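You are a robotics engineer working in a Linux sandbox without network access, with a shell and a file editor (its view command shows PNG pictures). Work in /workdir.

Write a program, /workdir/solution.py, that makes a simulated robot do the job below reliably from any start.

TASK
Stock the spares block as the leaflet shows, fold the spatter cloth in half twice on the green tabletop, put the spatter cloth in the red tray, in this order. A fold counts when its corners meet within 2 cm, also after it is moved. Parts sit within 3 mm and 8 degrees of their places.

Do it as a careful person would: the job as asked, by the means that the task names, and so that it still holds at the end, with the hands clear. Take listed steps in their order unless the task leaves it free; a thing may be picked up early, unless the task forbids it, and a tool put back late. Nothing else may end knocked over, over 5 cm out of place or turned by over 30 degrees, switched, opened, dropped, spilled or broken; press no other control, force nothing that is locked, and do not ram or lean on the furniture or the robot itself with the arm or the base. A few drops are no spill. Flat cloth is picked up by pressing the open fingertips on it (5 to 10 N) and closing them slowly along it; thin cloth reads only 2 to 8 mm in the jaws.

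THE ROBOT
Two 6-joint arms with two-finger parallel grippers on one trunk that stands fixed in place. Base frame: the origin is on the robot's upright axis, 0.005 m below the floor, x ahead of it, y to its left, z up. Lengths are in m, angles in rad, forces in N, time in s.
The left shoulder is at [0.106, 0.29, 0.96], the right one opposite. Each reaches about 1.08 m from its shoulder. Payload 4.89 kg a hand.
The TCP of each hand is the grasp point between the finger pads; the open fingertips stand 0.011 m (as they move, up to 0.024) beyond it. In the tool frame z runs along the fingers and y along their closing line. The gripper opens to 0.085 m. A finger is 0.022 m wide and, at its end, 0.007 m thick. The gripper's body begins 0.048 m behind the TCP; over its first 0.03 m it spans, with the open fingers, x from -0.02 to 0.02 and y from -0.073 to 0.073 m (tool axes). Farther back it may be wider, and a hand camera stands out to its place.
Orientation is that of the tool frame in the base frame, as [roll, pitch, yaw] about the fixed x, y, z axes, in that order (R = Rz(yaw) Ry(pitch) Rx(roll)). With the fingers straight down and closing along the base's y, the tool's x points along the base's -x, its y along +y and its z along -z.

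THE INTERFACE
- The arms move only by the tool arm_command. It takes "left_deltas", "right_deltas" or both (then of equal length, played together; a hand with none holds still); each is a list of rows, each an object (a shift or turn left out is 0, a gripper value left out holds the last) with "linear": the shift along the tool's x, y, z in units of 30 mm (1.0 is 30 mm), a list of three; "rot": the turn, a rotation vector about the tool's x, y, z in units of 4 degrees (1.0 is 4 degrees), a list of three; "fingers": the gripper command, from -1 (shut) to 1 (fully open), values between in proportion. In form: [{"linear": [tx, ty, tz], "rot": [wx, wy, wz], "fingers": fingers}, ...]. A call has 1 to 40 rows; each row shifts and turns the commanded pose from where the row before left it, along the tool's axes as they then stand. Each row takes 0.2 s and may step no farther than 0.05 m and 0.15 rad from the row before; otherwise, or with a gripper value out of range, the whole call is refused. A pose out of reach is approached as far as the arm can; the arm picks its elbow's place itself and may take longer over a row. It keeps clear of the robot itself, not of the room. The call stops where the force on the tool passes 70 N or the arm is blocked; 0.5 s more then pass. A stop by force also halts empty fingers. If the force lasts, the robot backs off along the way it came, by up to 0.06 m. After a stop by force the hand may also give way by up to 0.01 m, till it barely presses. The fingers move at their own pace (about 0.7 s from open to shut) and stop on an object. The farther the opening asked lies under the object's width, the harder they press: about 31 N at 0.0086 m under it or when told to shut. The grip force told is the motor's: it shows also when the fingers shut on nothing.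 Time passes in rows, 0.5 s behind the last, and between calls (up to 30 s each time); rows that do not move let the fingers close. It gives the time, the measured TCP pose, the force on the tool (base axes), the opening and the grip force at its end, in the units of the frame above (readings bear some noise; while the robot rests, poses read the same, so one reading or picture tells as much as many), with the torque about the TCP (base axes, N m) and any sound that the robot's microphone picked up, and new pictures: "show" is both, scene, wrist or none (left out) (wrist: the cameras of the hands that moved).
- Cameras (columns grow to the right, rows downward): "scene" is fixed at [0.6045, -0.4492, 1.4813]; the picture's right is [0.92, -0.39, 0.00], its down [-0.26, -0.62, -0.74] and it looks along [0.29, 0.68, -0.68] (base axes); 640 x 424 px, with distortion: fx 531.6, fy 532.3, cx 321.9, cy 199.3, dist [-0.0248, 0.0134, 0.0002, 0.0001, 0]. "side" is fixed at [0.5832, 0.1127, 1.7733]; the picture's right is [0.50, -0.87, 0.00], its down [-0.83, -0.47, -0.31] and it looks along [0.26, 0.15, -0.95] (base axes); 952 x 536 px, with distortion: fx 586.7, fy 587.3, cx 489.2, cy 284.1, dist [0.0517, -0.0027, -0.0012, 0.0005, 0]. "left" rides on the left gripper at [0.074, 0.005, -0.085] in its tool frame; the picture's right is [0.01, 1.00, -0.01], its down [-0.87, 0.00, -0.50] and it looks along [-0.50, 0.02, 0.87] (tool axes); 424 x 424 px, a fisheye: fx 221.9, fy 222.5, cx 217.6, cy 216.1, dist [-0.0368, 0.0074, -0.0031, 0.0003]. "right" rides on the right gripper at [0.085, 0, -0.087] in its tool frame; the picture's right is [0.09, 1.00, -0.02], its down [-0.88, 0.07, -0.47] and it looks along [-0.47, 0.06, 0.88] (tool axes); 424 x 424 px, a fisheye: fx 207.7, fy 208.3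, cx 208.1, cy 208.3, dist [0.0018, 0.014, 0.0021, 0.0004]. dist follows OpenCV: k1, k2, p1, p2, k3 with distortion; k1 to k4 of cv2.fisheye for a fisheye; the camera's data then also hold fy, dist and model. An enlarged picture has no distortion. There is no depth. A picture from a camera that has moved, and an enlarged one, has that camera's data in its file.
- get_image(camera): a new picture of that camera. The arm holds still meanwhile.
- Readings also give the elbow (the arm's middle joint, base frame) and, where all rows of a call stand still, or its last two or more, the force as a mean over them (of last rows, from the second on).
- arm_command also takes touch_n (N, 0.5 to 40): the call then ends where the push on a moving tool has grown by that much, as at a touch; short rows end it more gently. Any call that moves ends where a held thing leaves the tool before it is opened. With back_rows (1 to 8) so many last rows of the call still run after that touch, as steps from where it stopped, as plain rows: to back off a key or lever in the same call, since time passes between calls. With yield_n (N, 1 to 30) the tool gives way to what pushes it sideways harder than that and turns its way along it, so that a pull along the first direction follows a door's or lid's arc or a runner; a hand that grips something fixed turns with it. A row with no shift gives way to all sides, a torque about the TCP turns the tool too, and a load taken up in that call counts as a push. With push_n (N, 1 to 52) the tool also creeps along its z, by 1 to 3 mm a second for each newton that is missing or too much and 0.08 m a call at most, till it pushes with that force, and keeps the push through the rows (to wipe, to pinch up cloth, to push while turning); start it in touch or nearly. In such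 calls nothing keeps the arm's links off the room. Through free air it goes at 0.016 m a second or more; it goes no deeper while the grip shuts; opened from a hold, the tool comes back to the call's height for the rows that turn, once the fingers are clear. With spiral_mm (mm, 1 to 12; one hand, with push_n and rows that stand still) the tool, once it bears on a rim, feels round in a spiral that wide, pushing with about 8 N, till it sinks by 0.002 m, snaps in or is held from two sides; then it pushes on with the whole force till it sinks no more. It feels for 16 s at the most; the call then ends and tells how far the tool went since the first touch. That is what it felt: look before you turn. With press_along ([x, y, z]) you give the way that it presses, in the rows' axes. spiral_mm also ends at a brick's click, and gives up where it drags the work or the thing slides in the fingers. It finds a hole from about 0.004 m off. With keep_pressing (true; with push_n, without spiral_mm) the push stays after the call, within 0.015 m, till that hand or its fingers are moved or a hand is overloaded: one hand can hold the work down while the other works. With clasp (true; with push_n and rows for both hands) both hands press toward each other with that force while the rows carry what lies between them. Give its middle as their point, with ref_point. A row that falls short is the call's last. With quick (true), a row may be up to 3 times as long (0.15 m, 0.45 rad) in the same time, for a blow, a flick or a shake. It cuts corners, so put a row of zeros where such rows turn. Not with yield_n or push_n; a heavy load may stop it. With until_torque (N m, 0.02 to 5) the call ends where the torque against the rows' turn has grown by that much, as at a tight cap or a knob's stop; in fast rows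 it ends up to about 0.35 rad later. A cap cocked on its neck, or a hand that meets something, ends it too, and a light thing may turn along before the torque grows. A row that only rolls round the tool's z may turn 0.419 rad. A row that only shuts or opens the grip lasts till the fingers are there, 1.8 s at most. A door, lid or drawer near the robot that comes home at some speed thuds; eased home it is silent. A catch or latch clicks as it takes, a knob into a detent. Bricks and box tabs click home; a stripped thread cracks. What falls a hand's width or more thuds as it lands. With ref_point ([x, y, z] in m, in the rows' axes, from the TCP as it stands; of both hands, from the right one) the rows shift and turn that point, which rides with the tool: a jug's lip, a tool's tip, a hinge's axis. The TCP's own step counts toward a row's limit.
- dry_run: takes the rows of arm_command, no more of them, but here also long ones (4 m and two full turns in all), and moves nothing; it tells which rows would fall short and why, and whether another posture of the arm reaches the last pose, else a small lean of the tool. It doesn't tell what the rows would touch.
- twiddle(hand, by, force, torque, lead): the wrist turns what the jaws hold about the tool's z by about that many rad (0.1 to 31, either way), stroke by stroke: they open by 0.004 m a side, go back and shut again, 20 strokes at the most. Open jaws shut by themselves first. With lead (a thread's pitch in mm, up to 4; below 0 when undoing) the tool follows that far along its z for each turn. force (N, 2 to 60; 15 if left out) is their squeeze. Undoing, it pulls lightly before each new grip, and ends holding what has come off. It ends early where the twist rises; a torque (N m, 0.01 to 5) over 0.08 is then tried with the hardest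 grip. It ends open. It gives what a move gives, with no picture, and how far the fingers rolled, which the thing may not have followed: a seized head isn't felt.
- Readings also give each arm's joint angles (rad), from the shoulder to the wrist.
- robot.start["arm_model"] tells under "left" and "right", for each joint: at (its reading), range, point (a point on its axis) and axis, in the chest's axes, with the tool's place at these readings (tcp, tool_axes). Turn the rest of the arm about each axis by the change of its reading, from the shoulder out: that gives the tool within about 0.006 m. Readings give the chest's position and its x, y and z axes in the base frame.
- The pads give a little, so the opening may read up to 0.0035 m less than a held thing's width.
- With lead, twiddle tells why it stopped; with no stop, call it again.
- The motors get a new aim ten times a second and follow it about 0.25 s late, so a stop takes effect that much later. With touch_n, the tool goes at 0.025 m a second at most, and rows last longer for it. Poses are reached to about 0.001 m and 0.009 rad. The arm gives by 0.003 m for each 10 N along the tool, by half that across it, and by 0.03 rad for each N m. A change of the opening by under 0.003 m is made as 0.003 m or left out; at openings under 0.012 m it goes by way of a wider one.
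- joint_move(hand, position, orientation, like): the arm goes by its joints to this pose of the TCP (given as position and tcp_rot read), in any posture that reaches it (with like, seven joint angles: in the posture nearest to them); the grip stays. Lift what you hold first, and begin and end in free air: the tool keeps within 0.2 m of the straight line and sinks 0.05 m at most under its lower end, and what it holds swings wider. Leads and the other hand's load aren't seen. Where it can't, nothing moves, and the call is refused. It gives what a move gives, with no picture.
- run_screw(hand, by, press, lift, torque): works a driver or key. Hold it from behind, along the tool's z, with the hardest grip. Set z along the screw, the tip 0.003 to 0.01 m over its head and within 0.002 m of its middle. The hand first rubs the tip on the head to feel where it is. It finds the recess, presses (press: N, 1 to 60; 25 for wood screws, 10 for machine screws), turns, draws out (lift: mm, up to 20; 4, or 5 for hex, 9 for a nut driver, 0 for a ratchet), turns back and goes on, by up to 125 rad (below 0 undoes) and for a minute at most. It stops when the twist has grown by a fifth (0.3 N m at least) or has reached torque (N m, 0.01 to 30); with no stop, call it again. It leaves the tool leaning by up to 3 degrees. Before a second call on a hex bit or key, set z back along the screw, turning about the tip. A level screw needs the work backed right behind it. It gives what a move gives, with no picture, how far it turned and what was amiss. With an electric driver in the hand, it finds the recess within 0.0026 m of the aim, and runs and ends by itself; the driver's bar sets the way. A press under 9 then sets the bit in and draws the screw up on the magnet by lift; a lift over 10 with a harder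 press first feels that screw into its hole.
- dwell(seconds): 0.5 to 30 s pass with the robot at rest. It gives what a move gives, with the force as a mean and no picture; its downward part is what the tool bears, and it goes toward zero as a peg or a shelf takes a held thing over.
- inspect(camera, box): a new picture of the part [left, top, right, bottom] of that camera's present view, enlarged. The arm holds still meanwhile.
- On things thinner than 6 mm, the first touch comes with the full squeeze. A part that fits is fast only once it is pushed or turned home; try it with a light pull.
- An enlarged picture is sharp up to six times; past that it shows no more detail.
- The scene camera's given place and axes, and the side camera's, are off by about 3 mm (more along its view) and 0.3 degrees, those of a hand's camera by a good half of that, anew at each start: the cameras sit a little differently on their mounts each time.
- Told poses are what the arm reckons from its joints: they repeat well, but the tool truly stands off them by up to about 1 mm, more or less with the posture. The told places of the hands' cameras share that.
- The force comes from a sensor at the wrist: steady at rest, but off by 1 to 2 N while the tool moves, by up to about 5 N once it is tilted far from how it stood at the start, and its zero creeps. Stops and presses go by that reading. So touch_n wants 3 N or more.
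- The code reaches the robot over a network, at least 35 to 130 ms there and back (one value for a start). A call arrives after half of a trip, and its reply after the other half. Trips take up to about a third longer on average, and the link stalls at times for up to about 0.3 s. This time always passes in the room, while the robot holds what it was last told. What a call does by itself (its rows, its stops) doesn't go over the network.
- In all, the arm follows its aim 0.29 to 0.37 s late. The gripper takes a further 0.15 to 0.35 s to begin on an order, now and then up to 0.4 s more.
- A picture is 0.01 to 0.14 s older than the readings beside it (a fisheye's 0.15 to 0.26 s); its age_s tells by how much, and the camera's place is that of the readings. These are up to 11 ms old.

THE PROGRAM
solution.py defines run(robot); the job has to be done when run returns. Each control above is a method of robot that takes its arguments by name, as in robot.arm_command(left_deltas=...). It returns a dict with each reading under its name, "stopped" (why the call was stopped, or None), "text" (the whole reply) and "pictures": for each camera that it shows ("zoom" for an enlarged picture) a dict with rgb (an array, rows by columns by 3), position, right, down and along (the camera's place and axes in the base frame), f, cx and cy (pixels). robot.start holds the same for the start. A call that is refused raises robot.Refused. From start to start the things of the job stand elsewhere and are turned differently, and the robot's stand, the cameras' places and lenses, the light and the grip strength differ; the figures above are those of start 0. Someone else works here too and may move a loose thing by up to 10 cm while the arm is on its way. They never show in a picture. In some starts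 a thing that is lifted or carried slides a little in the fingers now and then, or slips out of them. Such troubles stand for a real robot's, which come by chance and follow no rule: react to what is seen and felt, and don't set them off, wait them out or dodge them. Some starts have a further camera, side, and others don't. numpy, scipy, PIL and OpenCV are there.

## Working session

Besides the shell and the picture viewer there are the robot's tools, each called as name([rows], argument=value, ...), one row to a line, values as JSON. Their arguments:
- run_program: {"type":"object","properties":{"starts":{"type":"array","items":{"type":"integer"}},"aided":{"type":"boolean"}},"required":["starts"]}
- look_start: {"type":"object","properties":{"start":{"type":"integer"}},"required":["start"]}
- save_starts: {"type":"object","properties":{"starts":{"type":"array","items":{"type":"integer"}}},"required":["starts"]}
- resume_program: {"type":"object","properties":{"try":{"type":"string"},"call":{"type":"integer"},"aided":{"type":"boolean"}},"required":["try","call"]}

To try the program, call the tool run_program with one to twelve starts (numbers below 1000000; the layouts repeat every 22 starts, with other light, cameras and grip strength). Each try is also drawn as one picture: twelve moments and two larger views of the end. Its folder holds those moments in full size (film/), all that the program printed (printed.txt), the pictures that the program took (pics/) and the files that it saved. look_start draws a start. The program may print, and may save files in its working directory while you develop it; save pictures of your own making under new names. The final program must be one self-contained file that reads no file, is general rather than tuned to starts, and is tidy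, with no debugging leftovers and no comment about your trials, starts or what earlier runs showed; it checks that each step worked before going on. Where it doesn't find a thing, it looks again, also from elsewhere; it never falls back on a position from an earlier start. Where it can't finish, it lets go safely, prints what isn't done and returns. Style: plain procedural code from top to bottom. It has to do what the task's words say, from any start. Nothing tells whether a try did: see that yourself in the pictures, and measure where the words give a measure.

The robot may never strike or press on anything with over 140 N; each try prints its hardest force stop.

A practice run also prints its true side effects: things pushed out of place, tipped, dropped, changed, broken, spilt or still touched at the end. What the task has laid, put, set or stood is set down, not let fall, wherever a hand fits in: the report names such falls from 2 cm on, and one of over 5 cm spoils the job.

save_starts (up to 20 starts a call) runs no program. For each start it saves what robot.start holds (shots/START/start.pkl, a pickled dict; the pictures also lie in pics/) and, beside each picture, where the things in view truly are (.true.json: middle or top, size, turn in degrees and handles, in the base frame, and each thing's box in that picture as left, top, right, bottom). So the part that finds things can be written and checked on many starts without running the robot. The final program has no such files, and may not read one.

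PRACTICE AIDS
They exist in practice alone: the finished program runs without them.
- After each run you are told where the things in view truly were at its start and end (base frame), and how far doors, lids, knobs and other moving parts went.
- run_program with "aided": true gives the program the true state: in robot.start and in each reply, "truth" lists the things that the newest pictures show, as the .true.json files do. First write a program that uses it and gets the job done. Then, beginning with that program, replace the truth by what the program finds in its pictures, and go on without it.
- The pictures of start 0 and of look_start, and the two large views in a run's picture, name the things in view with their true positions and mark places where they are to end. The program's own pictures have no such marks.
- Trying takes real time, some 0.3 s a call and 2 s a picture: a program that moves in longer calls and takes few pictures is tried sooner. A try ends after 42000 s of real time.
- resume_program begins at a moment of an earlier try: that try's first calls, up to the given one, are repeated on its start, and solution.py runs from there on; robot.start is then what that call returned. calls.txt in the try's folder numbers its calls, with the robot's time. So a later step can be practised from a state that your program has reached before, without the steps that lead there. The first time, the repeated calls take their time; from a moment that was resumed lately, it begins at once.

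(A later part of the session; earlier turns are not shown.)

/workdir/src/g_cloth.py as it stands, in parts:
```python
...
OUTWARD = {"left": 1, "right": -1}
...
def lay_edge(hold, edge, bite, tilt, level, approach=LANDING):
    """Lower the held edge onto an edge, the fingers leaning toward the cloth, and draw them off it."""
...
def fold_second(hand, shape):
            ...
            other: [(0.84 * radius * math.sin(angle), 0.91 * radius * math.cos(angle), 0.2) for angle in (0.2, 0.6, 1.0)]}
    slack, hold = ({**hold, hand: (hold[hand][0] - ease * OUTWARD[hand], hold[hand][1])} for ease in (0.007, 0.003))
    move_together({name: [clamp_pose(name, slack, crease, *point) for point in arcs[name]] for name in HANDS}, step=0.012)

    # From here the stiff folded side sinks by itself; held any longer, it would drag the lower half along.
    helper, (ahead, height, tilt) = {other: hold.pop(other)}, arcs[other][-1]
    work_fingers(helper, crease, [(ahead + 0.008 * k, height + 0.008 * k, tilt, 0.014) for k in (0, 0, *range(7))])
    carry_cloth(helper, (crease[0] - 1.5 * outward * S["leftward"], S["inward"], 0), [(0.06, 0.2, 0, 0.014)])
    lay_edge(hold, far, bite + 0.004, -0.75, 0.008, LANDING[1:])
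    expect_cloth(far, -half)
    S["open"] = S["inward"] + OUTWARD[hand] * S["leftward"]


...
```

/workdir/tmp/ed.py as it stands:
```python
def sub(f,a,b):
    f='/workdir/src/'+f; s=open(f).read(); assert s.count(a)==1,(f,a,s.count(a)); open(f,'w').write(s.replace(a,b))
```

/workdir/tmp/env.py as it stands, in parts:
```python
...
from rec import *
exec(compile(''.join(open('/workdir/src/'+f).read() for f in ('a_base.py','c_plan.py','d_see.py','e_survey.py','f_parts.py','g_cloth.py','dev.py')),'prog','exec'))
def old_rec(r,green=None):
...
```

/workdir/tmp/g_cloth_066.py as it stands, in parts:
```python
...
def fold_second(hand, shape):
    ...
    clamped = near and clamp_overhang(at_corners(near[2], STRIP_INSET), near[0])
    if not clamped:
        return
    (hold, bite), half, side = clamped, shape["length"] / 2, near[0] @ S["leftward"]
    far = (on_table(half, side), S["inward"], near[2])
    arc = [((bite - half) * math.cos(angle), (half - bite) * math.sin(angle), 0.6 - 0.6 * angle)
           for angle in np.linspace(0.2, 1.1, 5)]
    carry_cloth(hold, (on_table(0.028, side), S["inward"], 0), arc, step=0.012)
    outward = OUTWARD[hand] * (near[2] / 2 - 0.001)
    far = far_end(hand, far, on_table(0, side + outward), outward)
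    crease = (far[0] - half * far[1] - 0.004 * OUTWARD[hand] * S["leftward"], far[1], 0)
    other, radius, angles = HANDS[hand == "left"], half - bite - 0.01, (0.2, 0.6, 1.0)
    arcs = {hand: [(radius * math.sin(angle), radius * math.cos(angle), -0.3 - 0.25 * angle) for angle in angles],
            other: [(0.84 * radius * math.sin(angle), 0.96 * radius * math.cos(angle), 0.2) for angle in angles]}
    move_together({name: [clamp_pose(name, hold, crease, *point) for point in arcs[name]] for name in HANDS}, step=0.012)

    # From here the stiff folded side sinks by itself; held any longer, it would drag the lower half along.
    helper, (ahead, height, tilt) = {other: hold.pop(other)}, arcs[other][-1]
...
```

run_program(starts=[203,204,205,206,207,208,209,210,211,212,213])

```text
start 203: the program ran to its end; ended at 549 s after 245 calls; force stops 0; side effects: none; picture: runs/091_start203/film.png
truly, at the start (base frame, m): spares block middle [0.815, -0.185, 0.763], turned -122.0 degrees; gas nozzle middle [0.789, -0.11, 0.765], turned 91.0 degrees; contact tip middle [0.711, -0.198, 0.746], turned 51.0 degrees; gas nozzle middle [0.618, -0.265, 0.765], turned -103.0 degrees; contact tip middle [0.67, -0.249, 0.746], turned 45.0 degrees; gas nozzle middle [0.732, -0.149, 0.765], turned 32.0 degrees; contact tip middle [0.738, -0.267, 0.746], turned 60.0 degrees; gas nozzle middle [0.584, -0.312, 0.765], turned -107.0 degrees; contact tip middle [0.737, -0.34, 0.746], turned 65.0 degrees; spatter cloth middle [0.688, -0.517, 0.742], its own corners [[0.649, -0.318, 0.741], [0.488, -0.546, 0.742], [0.736, -0.702, 0.741], [0.875, -0.5, 0.741]], 97% lying open; green tabletop top [0.519, -0.874, 0.74], turned -131.0 degrees; red tray top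 [0.951, -0.359, 0.744], turned -126.0 degrees; degreaser spray bottle middle [0.82, 0.174, 0.853], turned 65.0 degrees; blue work t-shirt middle [0.36, -0.778, 0.763], its own corners (two of the hem, then the upper outer ends) [[0.545, -0.676, 0.742], [0.396, -0.732, 0.741], [0.426, -0.878, 0.753], [0.5, -0.731, 0.756]], the middle of its top edge [0.266, -0.911, 0.781], 23% lying open
truly, at the end (base frame, m): spares block middle [0.815, -0.185, 0.763], turned -122.0 degrees; gas nozzle middle [0.863, -0.144, 0.788], turned 141.0 degrees; contact tip middle [0.787, -0.191, 0.773], turned 44.0 degrees; gas nozzle middle [0.821, -0.212, 0.788], turned -69.0 degrees; contact tip middle [0.765, -0.225, 0.773], turned 91.0 degrees; gas nozzle middle [0.842, -0.178, 0.788], turned 68.0 degrees; contact tip middle [0.829, -0.122, 0.773], turned 59.0 degrees; gas nozzle middle [0.8, -0.247, 0.788], turned -67.0 degrees; contact tip middle [0.808, -0.156, 0.773], turned 45.0 degrees; spatter cloth middle [0.94, -0.358, 0.749], its own corners [[0.857, -0.379, 0.75], [0.846, -0.379, 0.749], [0.852, -0.375, 0.746], [0.863, -0.376, 0.752]], 27% lying open; green tabletop top [0.519, -0.874, 0.74], turned -131.0 degrees; red tray top [0.951, -0.359, 0.744], turned -126.0 degrees; round frame foot middle [0.701, 0.438, 0.761], turned 10.0 degrees

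start 204: the program ran to its end; ended at 612 s after 268 calls; force stops 0; side effects: none; picture: runs/091_start204/film.png
truly, at the start (base frame, m): spares block middle [0.719, 0.531, 0.768], turned -76.0 degrees; gas nozzle middle [0.635, 0.521, 0.77], turned 147.0 degrees; contact tip middle [0.665, 0.384, 0.75], turned 114.0 degrees; gas nozzle middle [0.87, 0.602, 0.77], turned -100.0 degrees; contact tip middle [0.649, 0.324, 0.75], turned 67.0 degrees; gas nozzle middle [0.617, 0.475, 0.77], turned -146.0 degrees; contact tip middle [0.731, 0.386, 0.75], turned 118.0 degrees; gas nozzle middle [0.616, 0.39, 0.77], turned -81.0 degrees; contact tip middle [0.756, 0.336, 0.75], turned 81.0 degrees; spatter cloth middle [0.793, 0.164, 0.745], its own corners [[0.628, 0.281, 0.744], [0.667, 0.005, 0.745], [0.955, 0.063, 0.744], [0.916, 0.305, 0.744]], 97% lying open; green tabletop top [0.963, -0.213, 0.743], turned -87.0 degrees; red tray top [0.918, 0.436, 0.748], turned -91.0 degrees; short steel tube middle [0.455, 0.724, 0.803], turned 104.0 degrees
truly, at the end (base frame, m): spares block middle [0.719, 0.531, 0.768], turned -76.0 degrees; gas nozzle middle [0.755, 0.473, 0.795], turned 128.0 degrees; contact tip middle [0.693, 0.547, 0.779], turned 107.0 degrees; gas nozzle middle [0.723, 0.6, 0.795], turned -53.0 degrees; contact tip middle [0.681, 0.589, 0.779], turned 128.0 degrees; gas nozzle middle [0.745, 0.515, 0.795], turned -68.0 degrees; contact tip middle [0.713, 0.463, 0.779], turned 75.0 degrees; gas nozzle middle [0.734, 0.557, 0.795], turned 4.0 degrees; contact tip middle [0.702, 0.505, 0.779], turned 75.0 degrees; spatter cloth middle [0.906, 0.438, 0.754], its own corners [[0.85, 0.514, 0.756], [0.854, 0.502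, 0.755], [0.853, 0.495, 0.756], [0.847, 0.507, 0.749]], 27% lying open; green tabletop top [0.963, -0.213, 0.743], turned -87.0 degrees; red tray top [0.918, 0.436, 0.748], turned -91.0 degrees; short steel tube middle [0.455, 0.724, 0.803], turned 104.0 degrees

start 205: the program ran to its end; ended at 547 s after 246 calls; force stops 0; side effects: none; picture: runs/091_start205/film.png
truly, at the start (base frame, m): spares block middle [0.723, 0.508, 0.772], turned -87.0 degrees; gas nozzle middle [0.632, 0.472, 0.774], turned 72.0 degrees; contact tip middle [0.682, 0.379, 0.754], turned 106.0 degrees; gas nozzle middle [0.634, 0.42, 0.774], turned 39.0 degrees; contact tip middle [0.65, 0.33, 0.754], turned 110.0 degrees; gas nozzle middle [0.868, 0.608, 0.774], turned 110.0 degrees; contact tip middle [0.78, 0.4, 0.754], turned 86.0 degrees; gas nozzle middle [0.638, 0.276, 0.774], turned 141.0 degrees; contact tip middle [0.772, 0.326, 0.754], turned 87.0 degrees; spatter cloth middle [0.869, 0.171, 0.75], its own corners [[0.733, 0.322, 0.749], [0.711, 0.044, 0.75], [1.004, 0.037, 0.749], [1.02, 0.281, 0.749]], 97% lying open; green tabletop top [0.981, -0.21, 0.748], turned -87.0 degrees; red tray top [0.925, 0.445, 0.752], turned -89.0 degrees
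truly, at the end (base frame, m): spares block middle [0.723, 0.508, 0.772], turned -87.0 degrees; gas nozzle middle [0.741, 0.574, 0.799], turned 71.0 degrees; contact tip middle [0.701, 0.528, 0.783], turned 89.0 degrees; gas nozzle middle [0.743, 0.531, 0.799], turned 113.0 degrees; contact tip middle [0.705, 0.444, 0.783], turned 133.0 degrees; gas nozzle middle [0.746, 0.488, 0.799], turned 141.0 degrees; contact tip middle [0.699, 0.571, 0.783], turned 136.0 degrees; gas nozzle middle [0.748, 0.445, 0.799], turned -142.0 degrees; contact tip middle [0.703, 0.486, 0.783], turned 90.0 degrees; spatter cloth middle [0.909, 0.454, 0.757], its own corners [[0.853, 0.522, 0.76], [0.857, 0.512, 0.759], [0.857, 0.51, 0.761], [0.851, 0.522, 0.753]], 26% lying open; green tabletop top [0.981, -0.21, 0.748], turned -87.0 degrees; red tray top [0.925, 0.445, 0.752], turned -89.0 degrees

start 206: the program ran to its end; ended at 564 s after 248 calls; force stops 0; side effects: none; picture: runs/091_start206/film.png
truly, at the start (base frame, m): spares block middle [0.845, 0.504, 0.758], turned -82.0 degrees; gas nozzle middle [0.745, 0.622, 0.761], turned -8.0 degrees; contact tip middle [0.782, 0.377, 0.741], turned 59.0 degrees; gas nozzle middle [0.772, 0.454, 0.761], turned 175.0 degrees; contact tip middle [0.777, 0.31, 0.741], turned 82.0 degrees; gas nozzle middle [0.722, 0.286, 0.761], turned -32.0 degrees; contact tip middle [0.865, 0.361, 0.741], turned 82.0 degrees; gas nozzle middle [0.828, 0.613, 0.761], turned -80.0 degrees; contact tip middle [0.839, 0.307, 0.741], turned 85.0 degrees; spatter cloth middle [0.947, 0.153, 0.737], its own corners [[0.805, 0.298, 0.736], [0.794, 0.019, 0.737], [1.088, 0.024, 0.736], [1.093, 0.269, 0.736]], 98% lying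 open; green tabletop top [1.048, -0.236, 0.735], turned -90.0 degrees; red tray top [1.021, 0.456, 0.739], turned -89.0 degrees; short steel tube middle [0.676, 0.719, 0.795], turned -73.0 degrees; spacer sleeve middle [0.546, 0.87, 0.751], turned 33.0 degrees; jig star knob middle [0.48, 0.872, 0.748], turned -136.0 degrees
truly, at the end (base frame, m): spares block middle [0.845, 0.504, 0.758], turned -82.0 degrees; gas nozzle middle [0.856, 0.568, 0.784], turned -23.0 degrees; contact tip middle [0.827, 0.482, 0.769], turned 90.0 degrees; gas nozzle middle [0.867, 0.487, 0.784], turned -112.0 degrees; contact tip middle [0.821, 0.522, 0.769], turned 107.0 degrees; gas nozzle middle [0.863, 0.528, 0.784], turned 58.0 degrees; contact tip middle [0.832, 0.441, 0.769], turned 119.0 degrees; gas nozzle middle [0.872, 0.446, 0.784], turned -141.0 degrees; contact tip middle [0.816, 0.562, 0.769], turned 112.0 degrees; spatter cloth middle [1.019, 0.443, 0.745], its own corners [[0.951, 0.385, 0.751], [0.946, 0.396, 0.75], [0.953, 0.395, 0.751], [0.952, 0.385, 0.741]], 27% lying open; green tabletop top [1.048, -0.236, 0.735], turned -90.0 degrees; red tray top [1.021, 0.456, 0.739], turned -89.0 degrees

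start 207: the program ran to its end; ended at 619 s after 272 calls; force stops 0; side effects: none; picture: runs/091_start207/film.png
truly, at the start (base frame, m): spares block middle [0.9, -0.182, 0.76], turned -134.0 degrees; gas nozzle middle [0.821, -0.109, 0.762], turned 23.0 degrees; contact tip middle [0.731, -0.196, 0.742], turned 43.0 degrees; gas nozzle middle [0.85, -0.063, 0.762], turned -108.0 degrees; contact tip middle [0.717, -0.257, 0.742], turned 46.0 degrees; gas nozzle middle [0.677, -0.228, 0.762], turned -113.0 degrees; contact tip middle [0.806, -0.259, 0.742], turned 46.0 degrees; gas nozzle middle [0.779, -0.188, 0.762], turned -153.0 degrees; contact tip middle [0.77, -0.327, 0.742], turned 48.0 degrees; spatter cloth middle [0.677, -0.47, 0.737], its own corners [[0.688, -0.268, 0.737], [0.475, -0.448, 0.738], [0.677, -0.661, 0.737], [0.861, -0.499, 0.737]], 97% lying open; green tabletop top [0.492, -0.818, 0.736], turned -137.0 degrees; red tray top [0.955, -0.365, 0.74], turned -136.0 degrees; degreaser spray bottle middle [0.913, 0.202, 0.848], turned 170.0 degrees; blue work t-shirt middle [0.346, -0.704, 0.758], its own corners (two of the hem, then the upper outer ends) [[0.541, -0.624, 0.737], [0.386, -0.663, 0.737], [0.399, -0.811, 0.748], [0.49, -0.674, 0.752]], the middle of its top edge [0.237, -0.824, 0.777], 23% lying open; short steel tube middle [0.987, 0.075, 0.796], turned 163.0 degrees
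truly, at the end (base frame, m): spares block middle [0.9, -0.182, 0.76], turned -134.0 degrees; gas nozzle middle [0.93, -0.181, 0.787], turned 21.0 degrees; contact tip middle [0.87, -0.183, 0.771], turned 45.0 degrees; gas nozzle middle [0.901, -0.212, 0.787], turned -106.0 degrees; contact tip middle [0.84, -0.213, 0.771], turned 45.0 degrees; gas nozzle middle [0.871, -0.242, 0.787], turned -98.0 degrees; contact tip middle [0.929, -0.121, 0.771], turned 75.0 degrees; gas nozzle middle [0.96, -0.15, 0.787], turned 143.0 degrees; contact tip middle [0.9, -0.152, 0.771], turned 56.0 degrees; spatter cloth middle [0.941, -0.368, 0.745], its own corners [[0.859, -0.379, 0.747], [0.851, -0.37, 0.746], [0.853, -0.371, 0.744], [0.857, -0.368, 0.747]], 25% lying open; green tabletop top [0.492, -0.818, 0.736], turned -137.0 degrees; red tray top [0.955, -0.365, 0.74], turned -136.0 degrees

start 208: the program ran to its end; ended at 529 s after 248 calls; force stops 0; side effects: none; picture: runs/091_start208/film.png
truly, at the start (base frame, m): spares block middle [0.885, -0.13, 0.767], turned -139.0 degrees; gas nozzle middle [0.881, 0.008, 0.77], turned 124.0 degrees; contact tip middle [0.753, -0.137, 0.748], turned 15.0 degrees; gas nozzle middle [0.565, -0.315, 0.77], turned 177.0 degrees; contact tip middle [0.716, -0.224, 0.748], turned 39.0 degrees; gas nozzle middle [0.823, -0.041, 0.77], turned -112.0 degrees; contact tip middle [0.78, -0.208, 0.748], turned 41.0 degrees; gas nozzle middle [0.917, -0.012, 0.77], turned -35.0 degrees; contact tip middle [0.801, -0.307, 0.748], turned 32.0 degrees; spatter cloth middle [0.709, -0.42, 0.743], its own corners [[0.697, -0.218, 0.743], [0.506, -0.422, 0.744], [0.731, -0.61, 0.743], [0.895, -0.429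, 0.743]], 96% lying open; green tabletop top [0.524, -0.8, 0.742], turned -134.0 degrees; red tray top [0.998, -0.279, 0.746], turned -147.0 degrees; blue work t-shirt middle [0.372, -0.693, 0.764], its own corners (two of the hem, then the upper outer ends) [[0.563, -0.604, 0.743], [0.41, -0.65, 0.743], [0.43, -0.798, 0.754], [0.514, -0.656, 0.758]], the middle of its top edge [0.269, -0.819, 0.783], 23% lying open; short steel tube middle [0.86, 0.217, 0.802], turned -86.0 degrees
truly, at the end (base frame, m): spares block middle [0.885, -0.13, 0.767], turned -139.0 degrees; gas nozzle middle [0.883, -0.163, 0.795], turned 142.0 degrees; contact tip middle [0.853, -0.128, 0.779], turned 29.0 degrees; gas nozzle middle [0.848, -0.192, 0.795], turned -168.0 degrees; contact tip middle [0.819, -0.157, 0.779], turned 31.0 degrees; gas nozzle middle [0.916, -0.133, 0.795], turned -95.0 degrees; contact tip middle [0.921, -0.069, 0.779], turned 46.0 degrees; gas nozzle middle [0.95, -0.104, 0.795], turned -19.0 degrees; contact tip middle [0.887, -0.098, 0.779], turned 31.0 degrees; spatter cloth middle [0.987, -0.269, 0.752], its own corners [[0.904, -0.266, 0.756], [0.895, -0.26, 0.754], [0.898, -0.26, 0.751], [0.909, -0.261, 0.757]], 26% lying open; green tabletop top [0.524, -0.8, 0.742], turned -134.0 degrees; red tray top [0.998, -0.279, 0.746], turned -147.0 degrees

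start 209: the program ran to its end; ended at 556 s after 249 calls; force stops 0; side effects: none; picture: runs/091_start209/film.png
truly, at the start (base frame, m): spares block middle [0.772, 0.426, 0.772], turned -98.0 degrees; gas nozzle middle [0.756, 0.54, 0.774], turned -140.0 degrees; contact tip middle [0.664, 0.304, 0.755], turned 97.0 degrees; gas nozzle middle [0.719, 0.472, 0.774], turned 145.0 degrees; contact tip middle [0.686, 0.268, 0.755], turned 87.0 degrees; gas nozzle middle [0.657, 0.118, 0.774], turned 159.0 degrees; contact tip middle [0.785, 0.236, 0.755], turned 93.0 degrees; gas nozzle middle [0.66, 0.378, 0.774], turned -84.0 degrees; contact tip middle [0.757, 0.307, 0.755], turned 105.0 degrees; spatter cloth middle [0.864, 0.074, 0.751], its own corners [[0.715, 0.211, 0.75], [0.719, -0.067, 0.752], [1.011, -0.048, 0.75], [1.004, 0.197, 0.75]], 97% lying open; green tabletop top [0.966, -0.3, 0.75], turned -91.0 degrees; red tray top [0.967, 0.364, 0.754], turned -105.0 degrees; short steel tube middle [0.922, 0.712, 0.809], turned 7.0 degrees; flanged bronze bush middle [0.501, 0.855, 0.763], turned 24.0 degrees; blue work t-shirt middle [0.782, -0.328, 0.772], its own corners (two of the hem, then the upper outer ends) [[0.858, -0.131, 0.751], [0.78, -0.27, 0.751], [0.897, -0.363, 0.762], [0.859, -0.203, 0.765]], the middle of its top edge [0.795, -0.49, 0.79], 23% lying open
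truly, at the end (base frame, m): spares block middle [0.772, 0.426, 0.772], turned -98.0 degrees; gas nozzle middle [0.8, 0.483, 0.797], turned -173.0 degrees; contact tip middle [0.743, 0.37, 0.782], turned 120.0 degrees; gas nozzle middle [0.795, 0.443, 0.797], turned -172.0 degrees; contact tip middle [0.749, 0.409, 0.782], turned 75.0 degrees; gas nozzle middle [0.782, 0.364, 0.797], turned -111.0 degrees; contact tip middle [0.755, 0.449, 0.782], turned 120.0 degrees; gas nozzle middle [0.788, 0.404, 0.797], turned -27.0 degrees; contact tip middle [0.761, 0.489, 0.782], turned 131.0 degrees; spatter cloth middle [0.959, 0.36, 0.758], its own corners [[0.88, 0.315, 0.756], [0.886, 0.319, 0.758], [0.884, 0.324, 0.76], [0.886, 0.311, 0.755]], 26% lying open; green tabletop top [0.966, -0.3, 0.75], turned -91.0 degrees; red tray top [0.967, 0.364, 0.754], turned -105.0 degrees

start 210: the program ran to its end; ended at 547 s after 247 calls; force stops 0; side effects: none; picture: runs/091_start210/film.png
truly, at the start (base frame, m): spares block middle [0.92, -0.114, 0.759], turned -119.0 degrees; gas nozzle middle [0.983, -0.024, 0.762], turned 39.0 degrees; contact tip middle [0.779, -0.157, 0.742], turned 52.0 degrees; gas nozzle middle [0.809, -0.059, 0.762], turned -68.0 degrees; contact tip middle [0.747, -0.2, 0.742], turned 66.0 degrees; gas nozzle middle [0.852, -0.055, 0.762], turned -18.0 degrees; contact tip middle [0.834, -0.207, 0.742], turned 50.0 degrees; gas nozzle middle [0.784, -0.123, 0.762], turned -41.0 degrees; contact tip middle [0.837, -0.29, 0.742], turned 61.0 degrees; spatter cloth middle [0.736, -0.413, 0.737], its own corners [[0.731, -0.211, 0.737], [0.533, -0.407, 0.738], [0.751, -0.604, 0.737], [0.921, -0.429, 0.737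]], 96% lying open; green tabletop top [0.543, -0.772, 0.736], turned -134.0 degrees; red tray top [1.036, -0.287, 0.74], turned -134.0 degrees; brush jar middle [0.879, 0.264, 0.791], turned -126.0 degrees; blue work t-shirt middle [0.391, -0.666, 0.758], its own corners (two of the hem, then the upper outer ends) [[0.582, -0.576, 0.737], [0.429, -0.623, 0.737], [0.45, -0.771, 0.748], [0.533, -0.629, 0.752]], the middle of its top edge [0.288, -0.793, 0.777], 23% lying open; water bottle middle [1.026, 0.2, 0.871], turned 36.0 degrees
truly, at the end (base frame, m): spares block middle [0.92, -0.114, 0.759], turned -119.0 degrees; gas nozzle middle [0.969, -0.068, 0.786], turned 39.0 degrees; contact tip middle [0.891, -0.122, 0.771], turned 60.0 degrees; gas nozzle middle [0.906, -0.18, 0.786], turned -38.0 degrees; contact tip middle [0.87, -0.159, 0.771], turned 90.0 degrees; gas nozzle middle [0.948, -0.105, 0.786], turned 13.0 degrees; contact tip middle [0.933, -0.048, 0.771], turned 75.0 degrees; gas nozzle middle [0.927, -0.142, 0.786], turned -40.0 degrees; contact tip middle [0.912, -0.085, 0.771], turned 61.0 degrees; spatter cloth middle [1.033, -0.282, 0.744], its own corners [[0.952, -0.295, 0.745], [0.944, -0.292, 0.744], [0.943, -0.291, 0.742], [0.95, -0.289, 0.747]], 26% lying open; green tabletop top [0.543, -0.772, 0.736], turned -134.0 degrees; red tray top [1.036, -0.287, 0.74], turned -134.0 degrees; blue work t-shirt middle [0.391, -0.666, 0.758], its own corners (two of the hem, then the upper outer ends) [[0.582, -0.576, 0.737], [0.429, -0.623, 0.737], [0.45, -0.771, 0.748], [0.533, -0.629, 0.752]], the middle of its top edge [0.288, -0.793, 0.777], 23% lying open

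start 211: the program ran to its end; ended at 567 s after 248 calls; force stops 0; side effects: none; picture: runs/091_start211/film.png
truly, at the start (base frame, m): spares block middle [0.728, 0.44, 0.768], turned -98.0 degrees; gas nozzle middle [0.624, 0.36, 0.771], turned 45.0 degrees; contact tip middle [0.666, 0.316, 0.75], turned 98.0 degrees; gas nozzle middle [0.652, 0.521, 0.771], turned 32.0 degrees; contact tip middle [0.655, 0.279, 0.75], turned 80.0 degrees; gas nozzle middle [0.645, 0.394, 0.771], turned -112.0 degrees; contact tip middle [0.731, 0.322, 0.75], turned 87.0 degrees; gas nozzle middle [0.612, 0.214, 0.771], turned 41.0 degrees; contact tip middle [0.825, 0.28, 0.75], turned 57.0 degrees; spatter cloth middle [0.8, 0.077, 0.746], its own corners [[0.654, 0.216, 0.745], [0.654, -0.062, 0.746], [0.947, -0.046, 0.745], [0.943, 0.197, 0.745]], 96% lying open; green tabletop top [0.927, -0.293, 0.744], turned -90.0 degrees; red tray top [0.947, 0.425, 0.748], turned -90.0 degrees; blue work t-shirt middle [0.744, -0.323, 0.767], its own corners (two of the hem, then the upper outer ends) [[0.818, -0.125, 0.745], [0.741, -0.265, 0.745], [0.859, -0.356, 0.756], [0.819, -0.197, 0.76]], the middle of its top edge [0.759, -0.485, 0.785], 23% lying open
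truly, at the end (base frame, m): spares block middle [0.728, 0.44, 0.768], turned -98.0 degrees; gas nozzle middle [0.745, 0.415, 0.795], turned 96.0 degrees; contact tip middle [0.703, 0.421, 0.78], turned 75.0 degrees; gas nozzle middle [0.752, 0.459, 0.795], turned 32.0 degrees; contact tip middle [0.697, 0.379, 0.78], turned 121.0 degrees; gas nozzle middle [0.758, 0.501, 0.795], turned 126.0 degrees; contact tip middle [0.715, 0.507, 0.78], turned 135.0 degrees; gas nozzle middle [0.74, 0.372, 0.795], turned 101.0 degrees; contact tip middle [0.709, 0.464, 0.78], turned 120.0 degrees; spatter cloth middle [0.944, 0.414, 0.754], its own corners [[0.875, 0.353, 0.755], [0.875, 0.367, 0.757], [0.884, 0.365, 0.759], [0.876, 0.356, 0.75]], 26% lying open; green tabletop top [0.927, -0.293, 0.744], turned -90.0 degrees; red tray top [0.947, 0.425, 0.748], turned -90.0 degrees

start 212: the program ran to its end; ended at 546 s after 247 calls; force stops 0; side effects: none; picture: runs/091_start212/film.png
truly, at the start (base frame, m): spares block middle [0.893, -0.156, 0.762], turned -139.0 degrees; gas nozzle middle [0.739, -0.136, 0.764], turned -36.0 degrees; contact tip middle [0.726, -0.172, 0.744], turned 64.0 degrees; gas nozzle middle [0.777, -0.189, 0.764], turned 74.0 degrees; contact tip middle [0.719, -0.219, 0.744], turned 38.0 degrees; gas nozzle middle [0.835, -0.089, 0.764], turned -65.0 degrees; contact tip middle [0.83, -0.257, 0.744], turned 44.0 degrees; gas nozzle middle [0.781, -0.094, 0.764], turned -75.0 degrees; contact tip middle [0.818, -0.347, 0.744], turned 37.0 degrees; spatter cloth middle [0.717, -0.443, 0.74], its own corners [[0.705, -0.242, 0.739], [0.515, -0.444, 0.74], [0.74, -0.633, 0.739], [0.904, -0.449, 0.739]],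 94% lying open; green tabletop top [0.538, -0.827, 0.738], turned -132.0 degrees; red tray top [1.006, -0.31, 0.742], turned -130.0 degrees; blue work t-shirt middle [0.382, -0.726, 0.761], its own corners (two of the hem, then the upper outer ends) [[0.57, -0.63, 0.739], [0.419, -0.682, 0.739], [0.445, -0.829, 0.75], [0.523, -0.684, 0.754]], the middle of its top edge [0.284, -0.856, 0.779], 23% lying open
truly, at the end (base frame, m): spares block middle [0.893, -0.156, 0.762], turned -139.0 degrees; gas nozzle middle [0.86, -0.213, 0.788], turned -50.0 degrees; contact tip middle [0.832, -0.182, 0.773], turned 30.0 degrees; gas nozzle middle [0.954, -0.13, 0.788], turned 104.0 degrees; contact tip middle [0.863, -0.154, 0.773], turned 32.0 degrees; gas nozzle middle [0.923, -0.158, 0.788], turned -46.0 degrees; contact tip middle [0.927, -0.099, 0.773], turned 15.0 degrees; gas nozzle middle [0.892, -0.185, 0.788], turned -61.0 degrees; contact tip middle [0.895, -0.126, 0.773], turned 30.0 degrees; spatter cloth middle [0.998, -0.306, 0.748], its own corners [[0.921, -0.324, 0.749], [0.905, -0.327, 0.748], [0.907, -0.324, 0.746], [0.921, -0.32, 0.751]], 27% lying open; green tabletop top [0.538, -0.827, 0.738], turned -132.0 degrees; red tray top [1.006, -0.31, 0.742], turned -130.0 degrees

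start 213: the program ran to its end; ended at 546 s after 245 calls; force stops 0; side effects: none; picture: runs/091_start213/film.png
truly, at the start (base frame, m): spares block middle [0.782, -0.24, 0.769], turned -135.0 degrees; gas nozzle middle [0.772, -0.102, 0.772], turned 69.0 degrees; contact tip middle [0.664, -0.276, 0.752], turned 39.0 degrees; gas nozzle middle [0.641, -0.229, 0.772], turned -41.0 degrees; contact tip middle [0.615, -0.279, 0.752], turned 35.0 degrees; gas nozzle middle [0.725, -0.141, 0.772], turned 77.0 degrees; contact tip middle [0.703, -0.33, 0.752], turned 47.0 degrees; gas nozzle middle [0.891, -0.177, 0.772], turned -92.0 degrees; contact tip middle [0.654, -0.357, 0.752], turned 45.0 degrees; spatter cloth middle [0.622, -0.539, 0.748], its own corners [[0.63, -0.337, 0.747], [0.42, -0.52, 0.748], [0.625, -0.731, 0.747], [0.807, -0.567, 0.747]], 97% lying open; green tabletop top [0.412, -0.887, 0.746], turned -136.0 degrees; red tray top [0.922, -0.366, 0.75], turned -130.0 degrees; water bottle middle [0.8, 0.128, 0.882], turned -147.0 degrees; blue work t-shirt middle [0.263, -0.776, 0.769], its own corners (two of the hem, then the upper outer ends) [[0.456, -0.692, 0.748], [0.302, -0.734, 0.748], [0.319, -0.882, 0.759], [0.406, -0.743, 0.762]], the middle of its top edge [0.157, -0.9, 0.787], 23% lying open
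truly, at the end (base frame, m): spares block middle [0.782, -0.24, 0.769], turned -135.0 degrees; gas nozzle middle [0.812, -0.24, 0.795], turned 101.0 degrees; contact tip middle [0.782, -0.211, 0.78], turned 46.0 degrees; gas nozzle middle [0.782, -0.269, 0.795], turned -13.0 degrees; contact tip middle [0.724, -0.268, 0.78], turned 46.0 degrees; gas nozzle middle [0.753, -0.298, 0.795], turned 112.0 degrees; contact tip middle [0.811, -0.181, 0.78], turned 15.0 degrees; gas nozzle middle [0.84, -0.211, 0.795], turned -97.0 degrees; contact tip middle [0.753, -0.24, 0.78], turned 31.0 degrees; spatter cloth middle [0.907, -0.361, 0.754], its own corners [[0.827, -0.382, 0.755], [0.82, -0.378, 0.753], [0.818, -0.377, 0.751], [0.826, -0.378, 0.756]], 26% lying open; green tabletop top [0.412, -0.887, 0.746], turned -136.0 degrees; red tray top [0.922, -0.366, 0.75], turned -130.0 degrees
```

```bash
cd /workdir && python - <<'E'
import numpy as np
C={203:[[0.857,-0.379,0.75],[0.846,-0.379,0.749],[0.852,-0.375,0.746],[0.863,-0.376,0.752]],
204:[[0.85,0.514,0.756],[0.854,0.502,0.755],[0.853,0.495,0.756],[0.847,0.507,0.749]],
205:[[0.853,0.522,0.76],[0.857,0.512,0.759],[0.857,0.51,0.761],[0.851,0.522,0.753]],
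206:[[0.951,0.385,0.751],[0.946,0.396,0.75],[0.953,0.395,0.751],[0.952,0.385,0.741]],
207:[[0.859,-0.379,0.747],[0.851,-0.37,0.746],[0.853,-0.371,0.744],[0.857,-0.368,0.747]],
208:[[0.904,-0.266,0.756],[0.895,-0.26,0.754],[0.898,-0.26,0.751],[0.909,-0.261,0.757]],
209:[[0.88,0.315,0.756],[0.886,0.319,0.758],[0.884,0.324,0.76],[0.886,0.311,0.755]],
210:[[0.952,-0.295,0.745],[0.944,-0.292,0.744],[0.943,-0.291,0.742],[0.95,-0.289,0.747]],
211:[[0.875,0.353,0.755],[0.875,0.367,0.757],[0.884,0.365,0.759],[0.876,0.356,0.75]],
212:[[0.921,-0.324,0.749],[0.905,-0.327,0.748],[0.907,-0.324,0.746],[0.921,-0.32,0.751]],
213:[[0.827,-0.382,0.755],[0.82,-0.378,0.753],[0.818,-0.377,0.751],[0.826,-0.378,0.756]]}
for k,c in C.items():
    c=np.array(c)*1000; D=np.linalg.norm(c[:,None]-c,axis=2); print(k,'max %.1f'%D.max(),'neighbours',[round(D[i,(i+1)%4]) for i in range(4)])
E
cat runs/091_*/printed.txt; ls runs/091_start204 runs/091_start204/film; for s in 204 207; do grep -i -n "left the tool\|thud\|slip" runs/091_start$s/calls.txt | cut -c1-160; done; head -5 runs/091_start204/calls.txt
```

```text
203 max 17.5 neighbours [11, 8, 13, 7]
204 max 19.2 neighbours [13, 7, 15, 10]
205 max 15.6 neighbours [11, 3, 16, 7]
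206 max 15.4 neighbours [12, 7, 14, 10]
207 max 12.1 neighbours [12, 3, 6, 11]
208 max 14.4 neighbours [11, 4, 13, 7]
209 max 14.1 neighbours [7, 6, 14, 7]
210 max 10.3 neighbours [9, 2, 9, 7]
211 max 15.5 neighbours [14, 9, 15, 6]
212 max 17.7 neighbours [16, 4, 15, 4]
213 max 11.0 neighbours [8, 3, 9, 4]
runs/091_start204:
calls.txt
film
film.png
pics
printed.txt
solution.py

runs/091_start204/film:
00_0s.png
01_25s.png
02_55s.png
03_86s.png
04_113s.png
05_151s.png
06_193s.png
07_243s.png
08_308s.png
09_407s.png
10_509s.png
11_612s.png
1 5.5 s arm_command
2 5.6 s get_image
3 7.9 s arm_command
4 8.1 s get_image
5 8.6 s inspect
```

View /workdir/runs/091_start204/film.png

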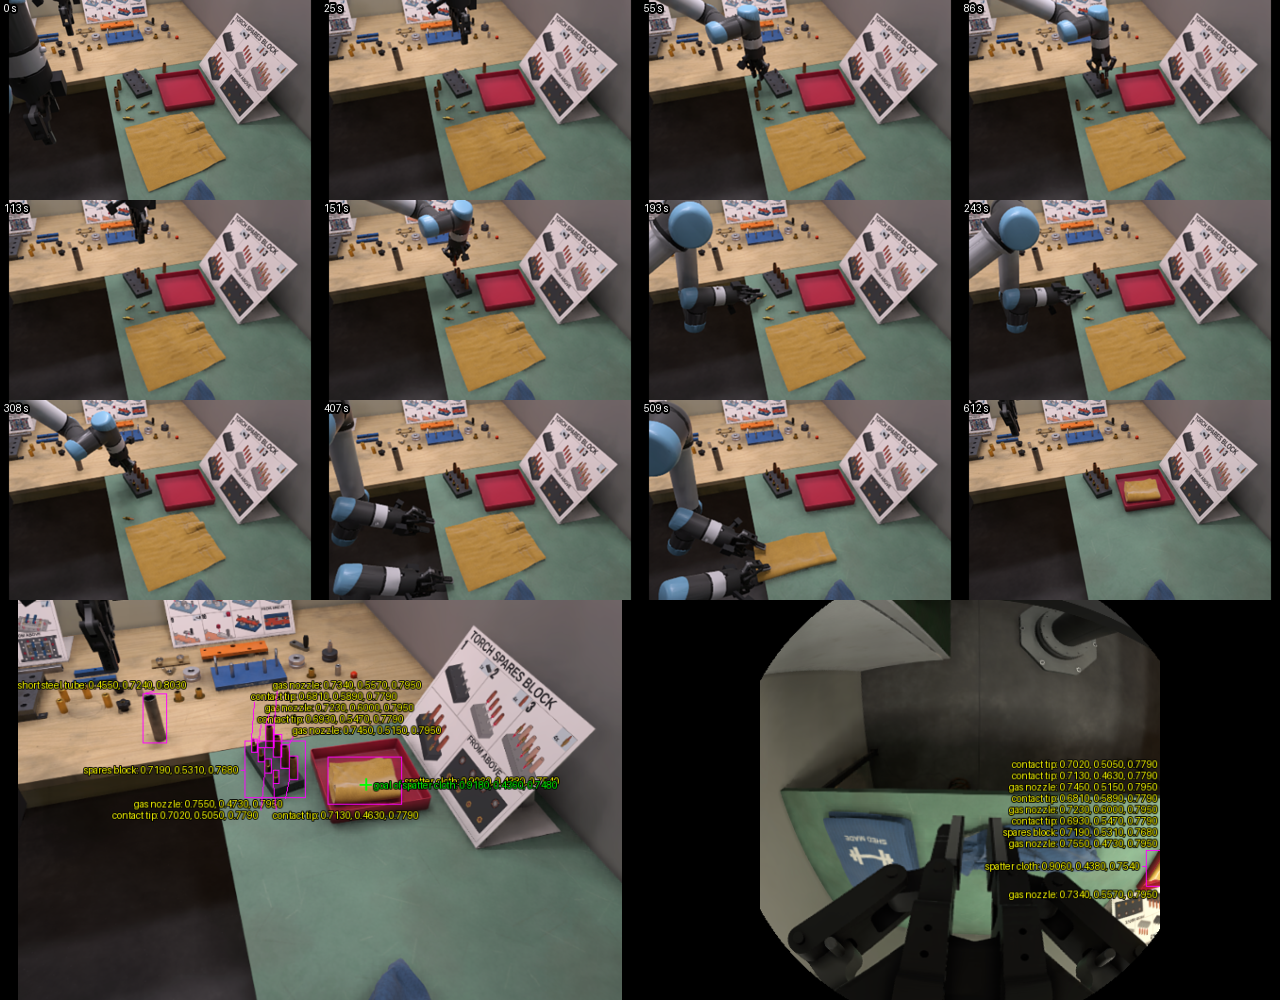

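```bash
cd /workdir && cat > tmp/v9.py <<'E'
import sys,re,numpy as np
def own(c,m,left):
    c=np.array(c,float); d=c.mean(0)[:2]-m; d/=np.linalg.norm(d); s=1 if left else -1
    R=lambda a:np.array([[np.cos(a),-np.sin(a)],[np.sin(a),np.cos(a)]])
    a,o=R(-s*np.pi/4)@d,R(s*np.pi/4)@d; c=c[[3,0,1,2] if left else [2,1,0,3]]; v=c[1:]-c[0]
    return np.c_[v[:,:2]@a,v[:,:2]@o,v[:,2]]
def gap(v): v=np.vstack([[0,0,0],v]); return np.linalg.norm(v[:,None]-v,axis=2).max()
def stages(d):
    T=open(d+'/log.txt').read(); left='see_cloth (left)' in T; out=[]
    for l in [l for l in T.splitlines() if 'see_cloth' in l and 'TRUE [[' in l][-3:]:
        out.append(own(eval(re.search(r'TRUE (\[\[.*\]\]) top',l).group(1)),np.array(eval(re.search(r'-> (\[.*?\])',l).group(1))),left))
    return left,out
f=lambda v:' '.join(f"{x[0]:3.0f},{x[1]:3.0f}" for x in v)+f" g{gap(v):2.0f}"
if __name__=='__main__':
  for d in sys.argv[1:]:
    left,o=stages(d); print('rl'[left],d[-12:],' | '.join(map(f,o)))
E
python tmp/v9.py runs/090_* runs/069_start1{39,40,43,45,48} runs/070_start1{49,50,51} runs/071_start149 runs/068_start138 | sort; cd tmp; cat > d091.py <<'E'
C={203:([0.94,-0.358],[[0.857,-0.379,0.75],[0.846,-0.379,0.749],[0.852,-0.375,0.746],[0.863,-0.376,0.752]]),
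204:([0.906,0.438],[[0.85,0.514,0.756],[0.854,0.502,0.755],[0.853,0.495,0.756],[0.847,0.507,0.749]]),
205:([0.909,0.454],[[0.853,0.522,0.76],[0.857,0.512,0.759],[0.857,0.51,0.761],[0.851,0.522,0.753]]),
206:([1.019,0.443],[[0.951,0.385,0.751],[0.946,0.396,0.75],[0.953,0.395,0.751],[0.952,0.385,0.741]]),
207:([0.941,-0.368],[[0.859,-0.379,0.747],[0.851,-0.37,0.746],[0.853,-0.371,0.744],[0.857,-0.368,0.747]]),
208:([0.987,-0.269],[[0.904,-0.266,0.756],[0.895,-0.26,0.754],[0.898,-0.26,0.751],[0.909,-0.261,0.757]]),
209:([0.959,0.36],[[0.88,0.315,0.756],[0.886,0.319,0.758],[0.884,0.324,0.76],[0.886,0.311,0.755]]),
210:([1.033,-0.282],[[0.952,-0.295,0.745],[0.944,-0.292,0.744],[0.943,-0.291,0.742],[0.95,-0.289,0.747]]),
211:([0.944,0.414],[[0.875,0.353,0.755],[0.875,0.367,0.757],[0.884,0.365,0.759],[0.876,0.356,0.75]]),
212:([0.998,-0.306],[[0.921,-0.324,0.749],[0.905,-0.327,0.748],[0.907,-0.324,0.746],[0.921,-0.32,0.751]]),
213:([0.907,-0.361],[[0.827,-0.382,0.755],[0.82,-0.378,0.753],[0.818,-0.377,0.751],[0.826,-0.378,0.756]])}
E
python - <<'E' | sort
from v9 import *; from d091 import C
for k,(m,c) in C.items(): print('rl'[m[1]>0],k,f(own(np.array(c)*1000,np.array(m)*1000,m[1]>0)))
E
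```

```text
l 068_start138  10, -2   9,  3   3,  5 g11 |  10, -2   8,  5   2,  7 g12 |   6, -3   4, -0  -2,  3 g10
l 069_start139   9, -1   5,  6   2,  4 g 9 |   8, -1   4,  6   0,  4 g10 |   6, -3  -2,  4  -4,  2 g12
l 069_start140   3,  0   3,  0   4, -3 g 7 |   5, -0   4,  0   4, -3 g 9 |   2, -2   2, -3   1, -6 g 8
l 069_start143   6, -3   4,  5   4,  3 g 8 |   5, -3   3,  5   3,  4 g 9 |   6, -4   4,  0   4, -1 g 7
l 069_start145   9,  7  11, 13   8,  8 g17 |   8,  6   9, 13   6,  9 g16 |   5,  6   7,  9   3,  6 g12
l 069_start148   6,  4   0,  8  -1,  3 g 9 |   7,  4   2,  8  -1,  3 g 9 |   4,  3  -1,  3  -2, -1 g 8
l 070_start149  10, -3   8, -6   4, -4 g11 |   9, -1   8, -5   2, -3 g11 |   8, -3   4,-11  -2,-10 g13
l 070_start150   7,  5   8,  4   2,  2 g 9 |   8,  6   8,  6   0,  5 g11 |   2,  5   2,  4  -6,  3 g10
l 070_start151  10, -2   8, -3   6, -8 g11 |   9, -3   7, -2   5, -5 g11 |   6, -3   4, -6  -0, -8 g 9
l 071_start149   9, -0   7,  3   0,  4 g10 |   8,  0   6,  3  -1,  3 g10 |   5, -1   3, -2  -5, -1 g11
l 090_start136   1,  4   1,  3   1, -2 g 7 |   1,  4   0,  4   0,  0 g 7 |  -3,  2  -5,  1  -7, -2 g 9
l 090_start140   2,  3   2, -1   1, -6 g10 |   3,  3   1,  0   0, -4 g10 |  -3, -2  -5, -6  -7,-11 g14
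r 090_start134   1,  9   9, -3   6, -7 g17 |  -0,  8   7, -1   3, -4 g13 |  -0,  5   5, -4  -3, -5 g11
r 090_start137   7,  0   1, -8  -1, -6 g10 |   6,  1   2, -6  -2, -5 g10 |   3, -4  -4,-12 -10, -8 g13
r 090_start141   2, 10   6,  4   3, -3 g13 |   0,  9   4,  6   0,  0 g10 |   0,  7   5,  4  -1, -0 g 8
r 090_start142   8,  4   4, -4   2, -4 g10 |   7,  3   3, -4   0, -4 g10 |   9,  1   3, -7  -1, -8 g14
r 090_start218   8,  6   9, -1  12, -5 g14 |   8,  7   9,  1  10, -3 g11 |   6,  3   7,  0   4, -4 g 8
r 090_start221   9,  4   8, -5   4, -5 g11 |   7,  3   7, -4   2, -4 g10 |   6,  1   4, -9  -1, -6 g11
l 204   7, -2  -4, -7 -11, -7 g19
l 205   0, -2 -10, -7 -12, -7 g16
l 206   1,  0   7,-10   0,-10 g15
l 209   7, -2   2, -8   5,-12 g14
l 211   1,  3   2,-11  -7,-10 g16
r 203   7,  3   1, -6  -5,-10 g18
r 207   1,  2   2,-10  -5, -1 g12
r 208   2,  2  -1, -8  -8, -8 g14
r 210   0, -1  -2,-10  -6, -4 g10
r 212   4,  0  -8,-12 -11,-10 g18
r 213  -0, -2  -1,-10  -4, -7 g11
```

```bash
cd /workdir && python tmp/v9.py runs/069_start1{33,34,47} runs/071_start1{37,41,42} runs/070_start1{37,41,42,44,52}; cat runs/08[2-6]_start221/printed.txt | cut -c1-110 | head -40
```

```text
r 069_start133   5,  7  10,  8   8,  5 g13 |   4,  7   9,  8   7,  5 g13 |   3,  4   6,  6   2,  3 g 9
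r 069_start134   1,  8   6,  3   0, -3 g11 |   1,  9   5,  5  -1, -0 g10 |  -1,  6   2,  3  -6, -2 g10
r 069_start147   9, -3   6,  1   4, -0 g10 |   8, -4   4,  0   1,  0 g 9 |   8, -5   2, -2  -3, -2 g12
r 071_start137   2, -5  -3, -2 -10,  9 g19 |   1, -5  -3, -1 -12, 11 g20 |   0, -9  -8, -6 -14,  8 g22
r 071_start141   4,  9  11, 10   7,  6 g15 |   3,  9   9, 11   5,  7 g15 |  -2,  6   5, 11   1,  6 g12
r 071_start142   3, -0  11, -4  -0, 10 g18 |   2,  1  12, -2  -1, 13 g19 |   2, -1   9, -4  -5,  8 g19
r 070_start137   8, -1   6, -7   3,-10 g12 |   9, -2   6, -7   2,-10 g13 |   7, -3   2,-11  -3,-13 g15
r 070_start141   0, 10   4, -0  -1, -4 g15 |  -1, 10   5,  1  -3, -2 g14 |  -2,  7   1, -1  -7, -1 g11
r 070_start142   6, -1   7,-10   6, -5 g13 |   6, -1   7, -9   4, -4 g12 |   0, -4   1,-13  -2, -8 g14
r 070_start144   7,  3   6, -1   3, -2 g 8 |   8,  3   5, -0   2, -2 g 9 |   6,  2   1, -1  -3, -1 g 9
r 070_start152  -0,  7  13, -1   6,  0 g15 |   0,  8  14,  0   5,  2 g16 |  -1,  5   8,  0   0,  0 g10
TRUE [[153,155,5],[144,144,5],[141,149,3],[136,143,8]] top 28 open 0.26  GAP 21 5 max 21
start [ 141. -149.] [[2, 5], [12, -6], [-6, 6]] h 28  GAP 21 5 max 21
(0.012, 0.012) [ 141. -149.] [[2, 5], [12, -6], [-5, 7]] h 28  GAP 21 6 max 21
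(0.012, 0.05) [ 139. -148.] [[0, 6], [14, -6], [-5, 9]] h 27  GAP 25 7 max 25
(0.012, 0.09) [ 139. -148.] [[0, 6], [14, -6], [-9, 10]] h 28  GAP 28 7 max 28
(0.008, 0.012) [ 139. -148.] [[0, 6], [16, -8], [-6, 9]] h 28  GAP 27 7 max 27
landed [ 142. -149.] [[2, 5], [2, -8], [-2, -2]] h 33  GAP 9 6 max 29
open [ 142. -149.] [[2, 5], [1, -8], [-9, 5]] h 32  GAP 19 6 max 30
0.33 [ 142. -149.] [[2, 5], [3, -10], [-9, 3]] h 35  GAP 20 6 max 34
0.66 [ 142. -149.] [[2, 5], [11, -4], [-6, 7]] h 28  GAP 20 6 max 20
1 [ 142. -149.] [[2, 5], [11, -4], [-6, 7]] h 28  GAP 20 6 max 20
Traceback (most recent call last):
  File "solution.py", line 1967, in run
    hand = start(robot)
  File "solution.py", line 1956, in start
    S["robot"].get_image(camera="scene"); true_world(last_truth()); S["loose"] = []
                                          ~~~~~~~~~~^^^^^^^^^^^^^^
  File "solution.py", line 1856, in true_world
    t = g("green tabletop")[0]
        ~~~~~~~~~~~~~~~~~~~^^^
IndexError: list index out of range
(14, -6, 0) [ 156. -158.] [[2, 6], [1, -5], [-3, 0]] h 31  GAP 8 7 max 28
(0, 0, 0) [ 145. -152.] [[2, 5], [-1, -6], [-4, 0]] h 31  GAP 8 6 max 29
open [ 144. -151.] [[2, 6], [-1, -7], [-10, 5]] h 33  GAP 17 7 max 31
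off [ 145. -150.] [[2, 5], [10, -5], [-6, 7]] h 28  GAP 20 6 max 20
```

```bash
cd /workdir && ex(){ awk '/^def see_cloth/,/^def diagonal/' $1; awk '/^def cloth_points/,/^def clutter/' $1; }; diff <(ex runs/071_start137/solution.py) <(ex solution.py) | cut -c1-150; echo ======; diff <(ex runs/070_start137/solution.py) <(ex runs/071_start137/solution.py) | cut -c1-150
```

```text
54c54
<           (-0.038, -0.025, CLAMP_TILT, CLAMP_OPENING), (-0.012, -0.031, CLAMP_TILT, CLAMP_OPENING),
---
>           (-0.038, -0.028, CLAMP_TILT, CLAMP_OPENING), (-0.002, -0.033, CLAMP_TILT, CLAMP_OPENING),
68c68,73
<     return max(poses, key=lambda pose: min(clearance(pose, 0.022, balls), 0.002) if reaches(hand, *pose, 0.03) else -1)
---
> 
>     def merit(pose):
>         if reaches(hand, *pose, 0.03):
>             return min(clearance(pose, 0.022, balls), 0.002)
>         return min(posture(hand, *pose)[0], 0.01) - 1
>     return drawn_in(hand, *max(poses, key=merit))
177,179c182,185
<     """Lead the hands along a path of (ahead, height, lean) from an edge; whether they still hold the cloth."""
<     reply = move_together({hand: [clamp_pose(hand, hold, edge, *point) for point in path] for hand in hold}, **options)
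<     return not reply["stopped"] and holding_cloth(hold)
---
>     """Lead the hands along a path of (ahead, height, lean) from an edge; whether they got there with the cloth."""
>     routes = {hand: [clamp_pose(hand, hold, edge, *point) for point in path] for hand in hold}
>     move_together(routes, **options)
>     return all(arrived(hand, route[-1], 0.01) for hand, route in routes.items()) and holding_cloth(hold)
247a254,255
>     # A limp cloth droops: it reaches deeper into the jaws than it looks, and bears less overhang in the second fold.
>     S["droop"] = np.clip(FLAT_OVERHANG + depth_behind_edge(near_edge(shape)[0]), 0, 0.004)
259c267
<     lay_edge(hold, laid, bite - 0.0015, 0.95, 0.005)
---
>     lay_edge(hold, laid, bite + S["droop"] - 0.005, 0.95, 0.005)
268c276
<     shape = turn_to_edge(hand, shape, along, STRIP_OVERHANG, at_corners(S["flat"] / 2, STRIP_INSET))
---
>     shape = turn_to_edge(hand, shape, along, STRIP_OVERHANG - S["droop"], at_corners(S["flat"] / 2, STRIP_INSET))
279c287
<     outward = OUTWARD[hand] * (near[2] / 2 - 0.002)
---
>     outward = OUTWARD[hand] * near[2] / 2
286c294
<     slack = {**hold, hand: (hold[hand][0] - 0.007 * OUTWARD[hand], hold[hand][1])}
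---
>     slack, hold = ({**hold, hand: (hold[hand][0] - ease * OUTWARD[hand], hold[hand][1])} for ease in (0.007, 0.003))
======
279c279
<     outward = OUTWARD[hand] * (near[2] / 2 + 0.001)
---
>     outward = OUTWARD[hand] * (near[2] / 2 - 0.002)
```

```bash
cd /workdir/tmp && python - <<'E'
from ed import sub
sub('g_cloth.py',"""slack, hold = ({**hold, hand: (hold[hand][0] - ease * OUTWARD[hand], hold[hand][1])} for ease in (0.007, 0.003))""","""slack = {**hold, hand: (hold[hand][0] - 0.007 * OUTWARD[hand], hold[hand][1])}""")
sub('g_cloth.py',"outward = OUTWARD[hand] * near[2] / 2\n","outward = OUTWARD[hand] * (near[2] / 2 - 0.001)\n")
sub('g_cloth.py',"lay_edge(hold, far, bite + 0.004,","lay_edge(hold, far, bite + 0.002,")
E
cd .. && ./fin && awk 'length>130' solution.py; grep -n " $" solution.py; cp solution.py tmp/solution_092.py; python - <<'E'
import ast,re
s=open('/workdir/solution.py').read(); t=ast.parse(s)
names=[n.name for n in t.body if isinstance(n,ast.FunctionDef)]+[x.id for n in t.body if isinstance(n,ast.Assign) for tt in n.targets for x in ast.walk(tt) if isinstance(x,ast.Name)]
print('unused',[n for n in names if len(re.findall(r'\b'+n+r'\b',s))<2])
E
```

```text
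 1830 11162 89063 solution.py
unused ['run']
```

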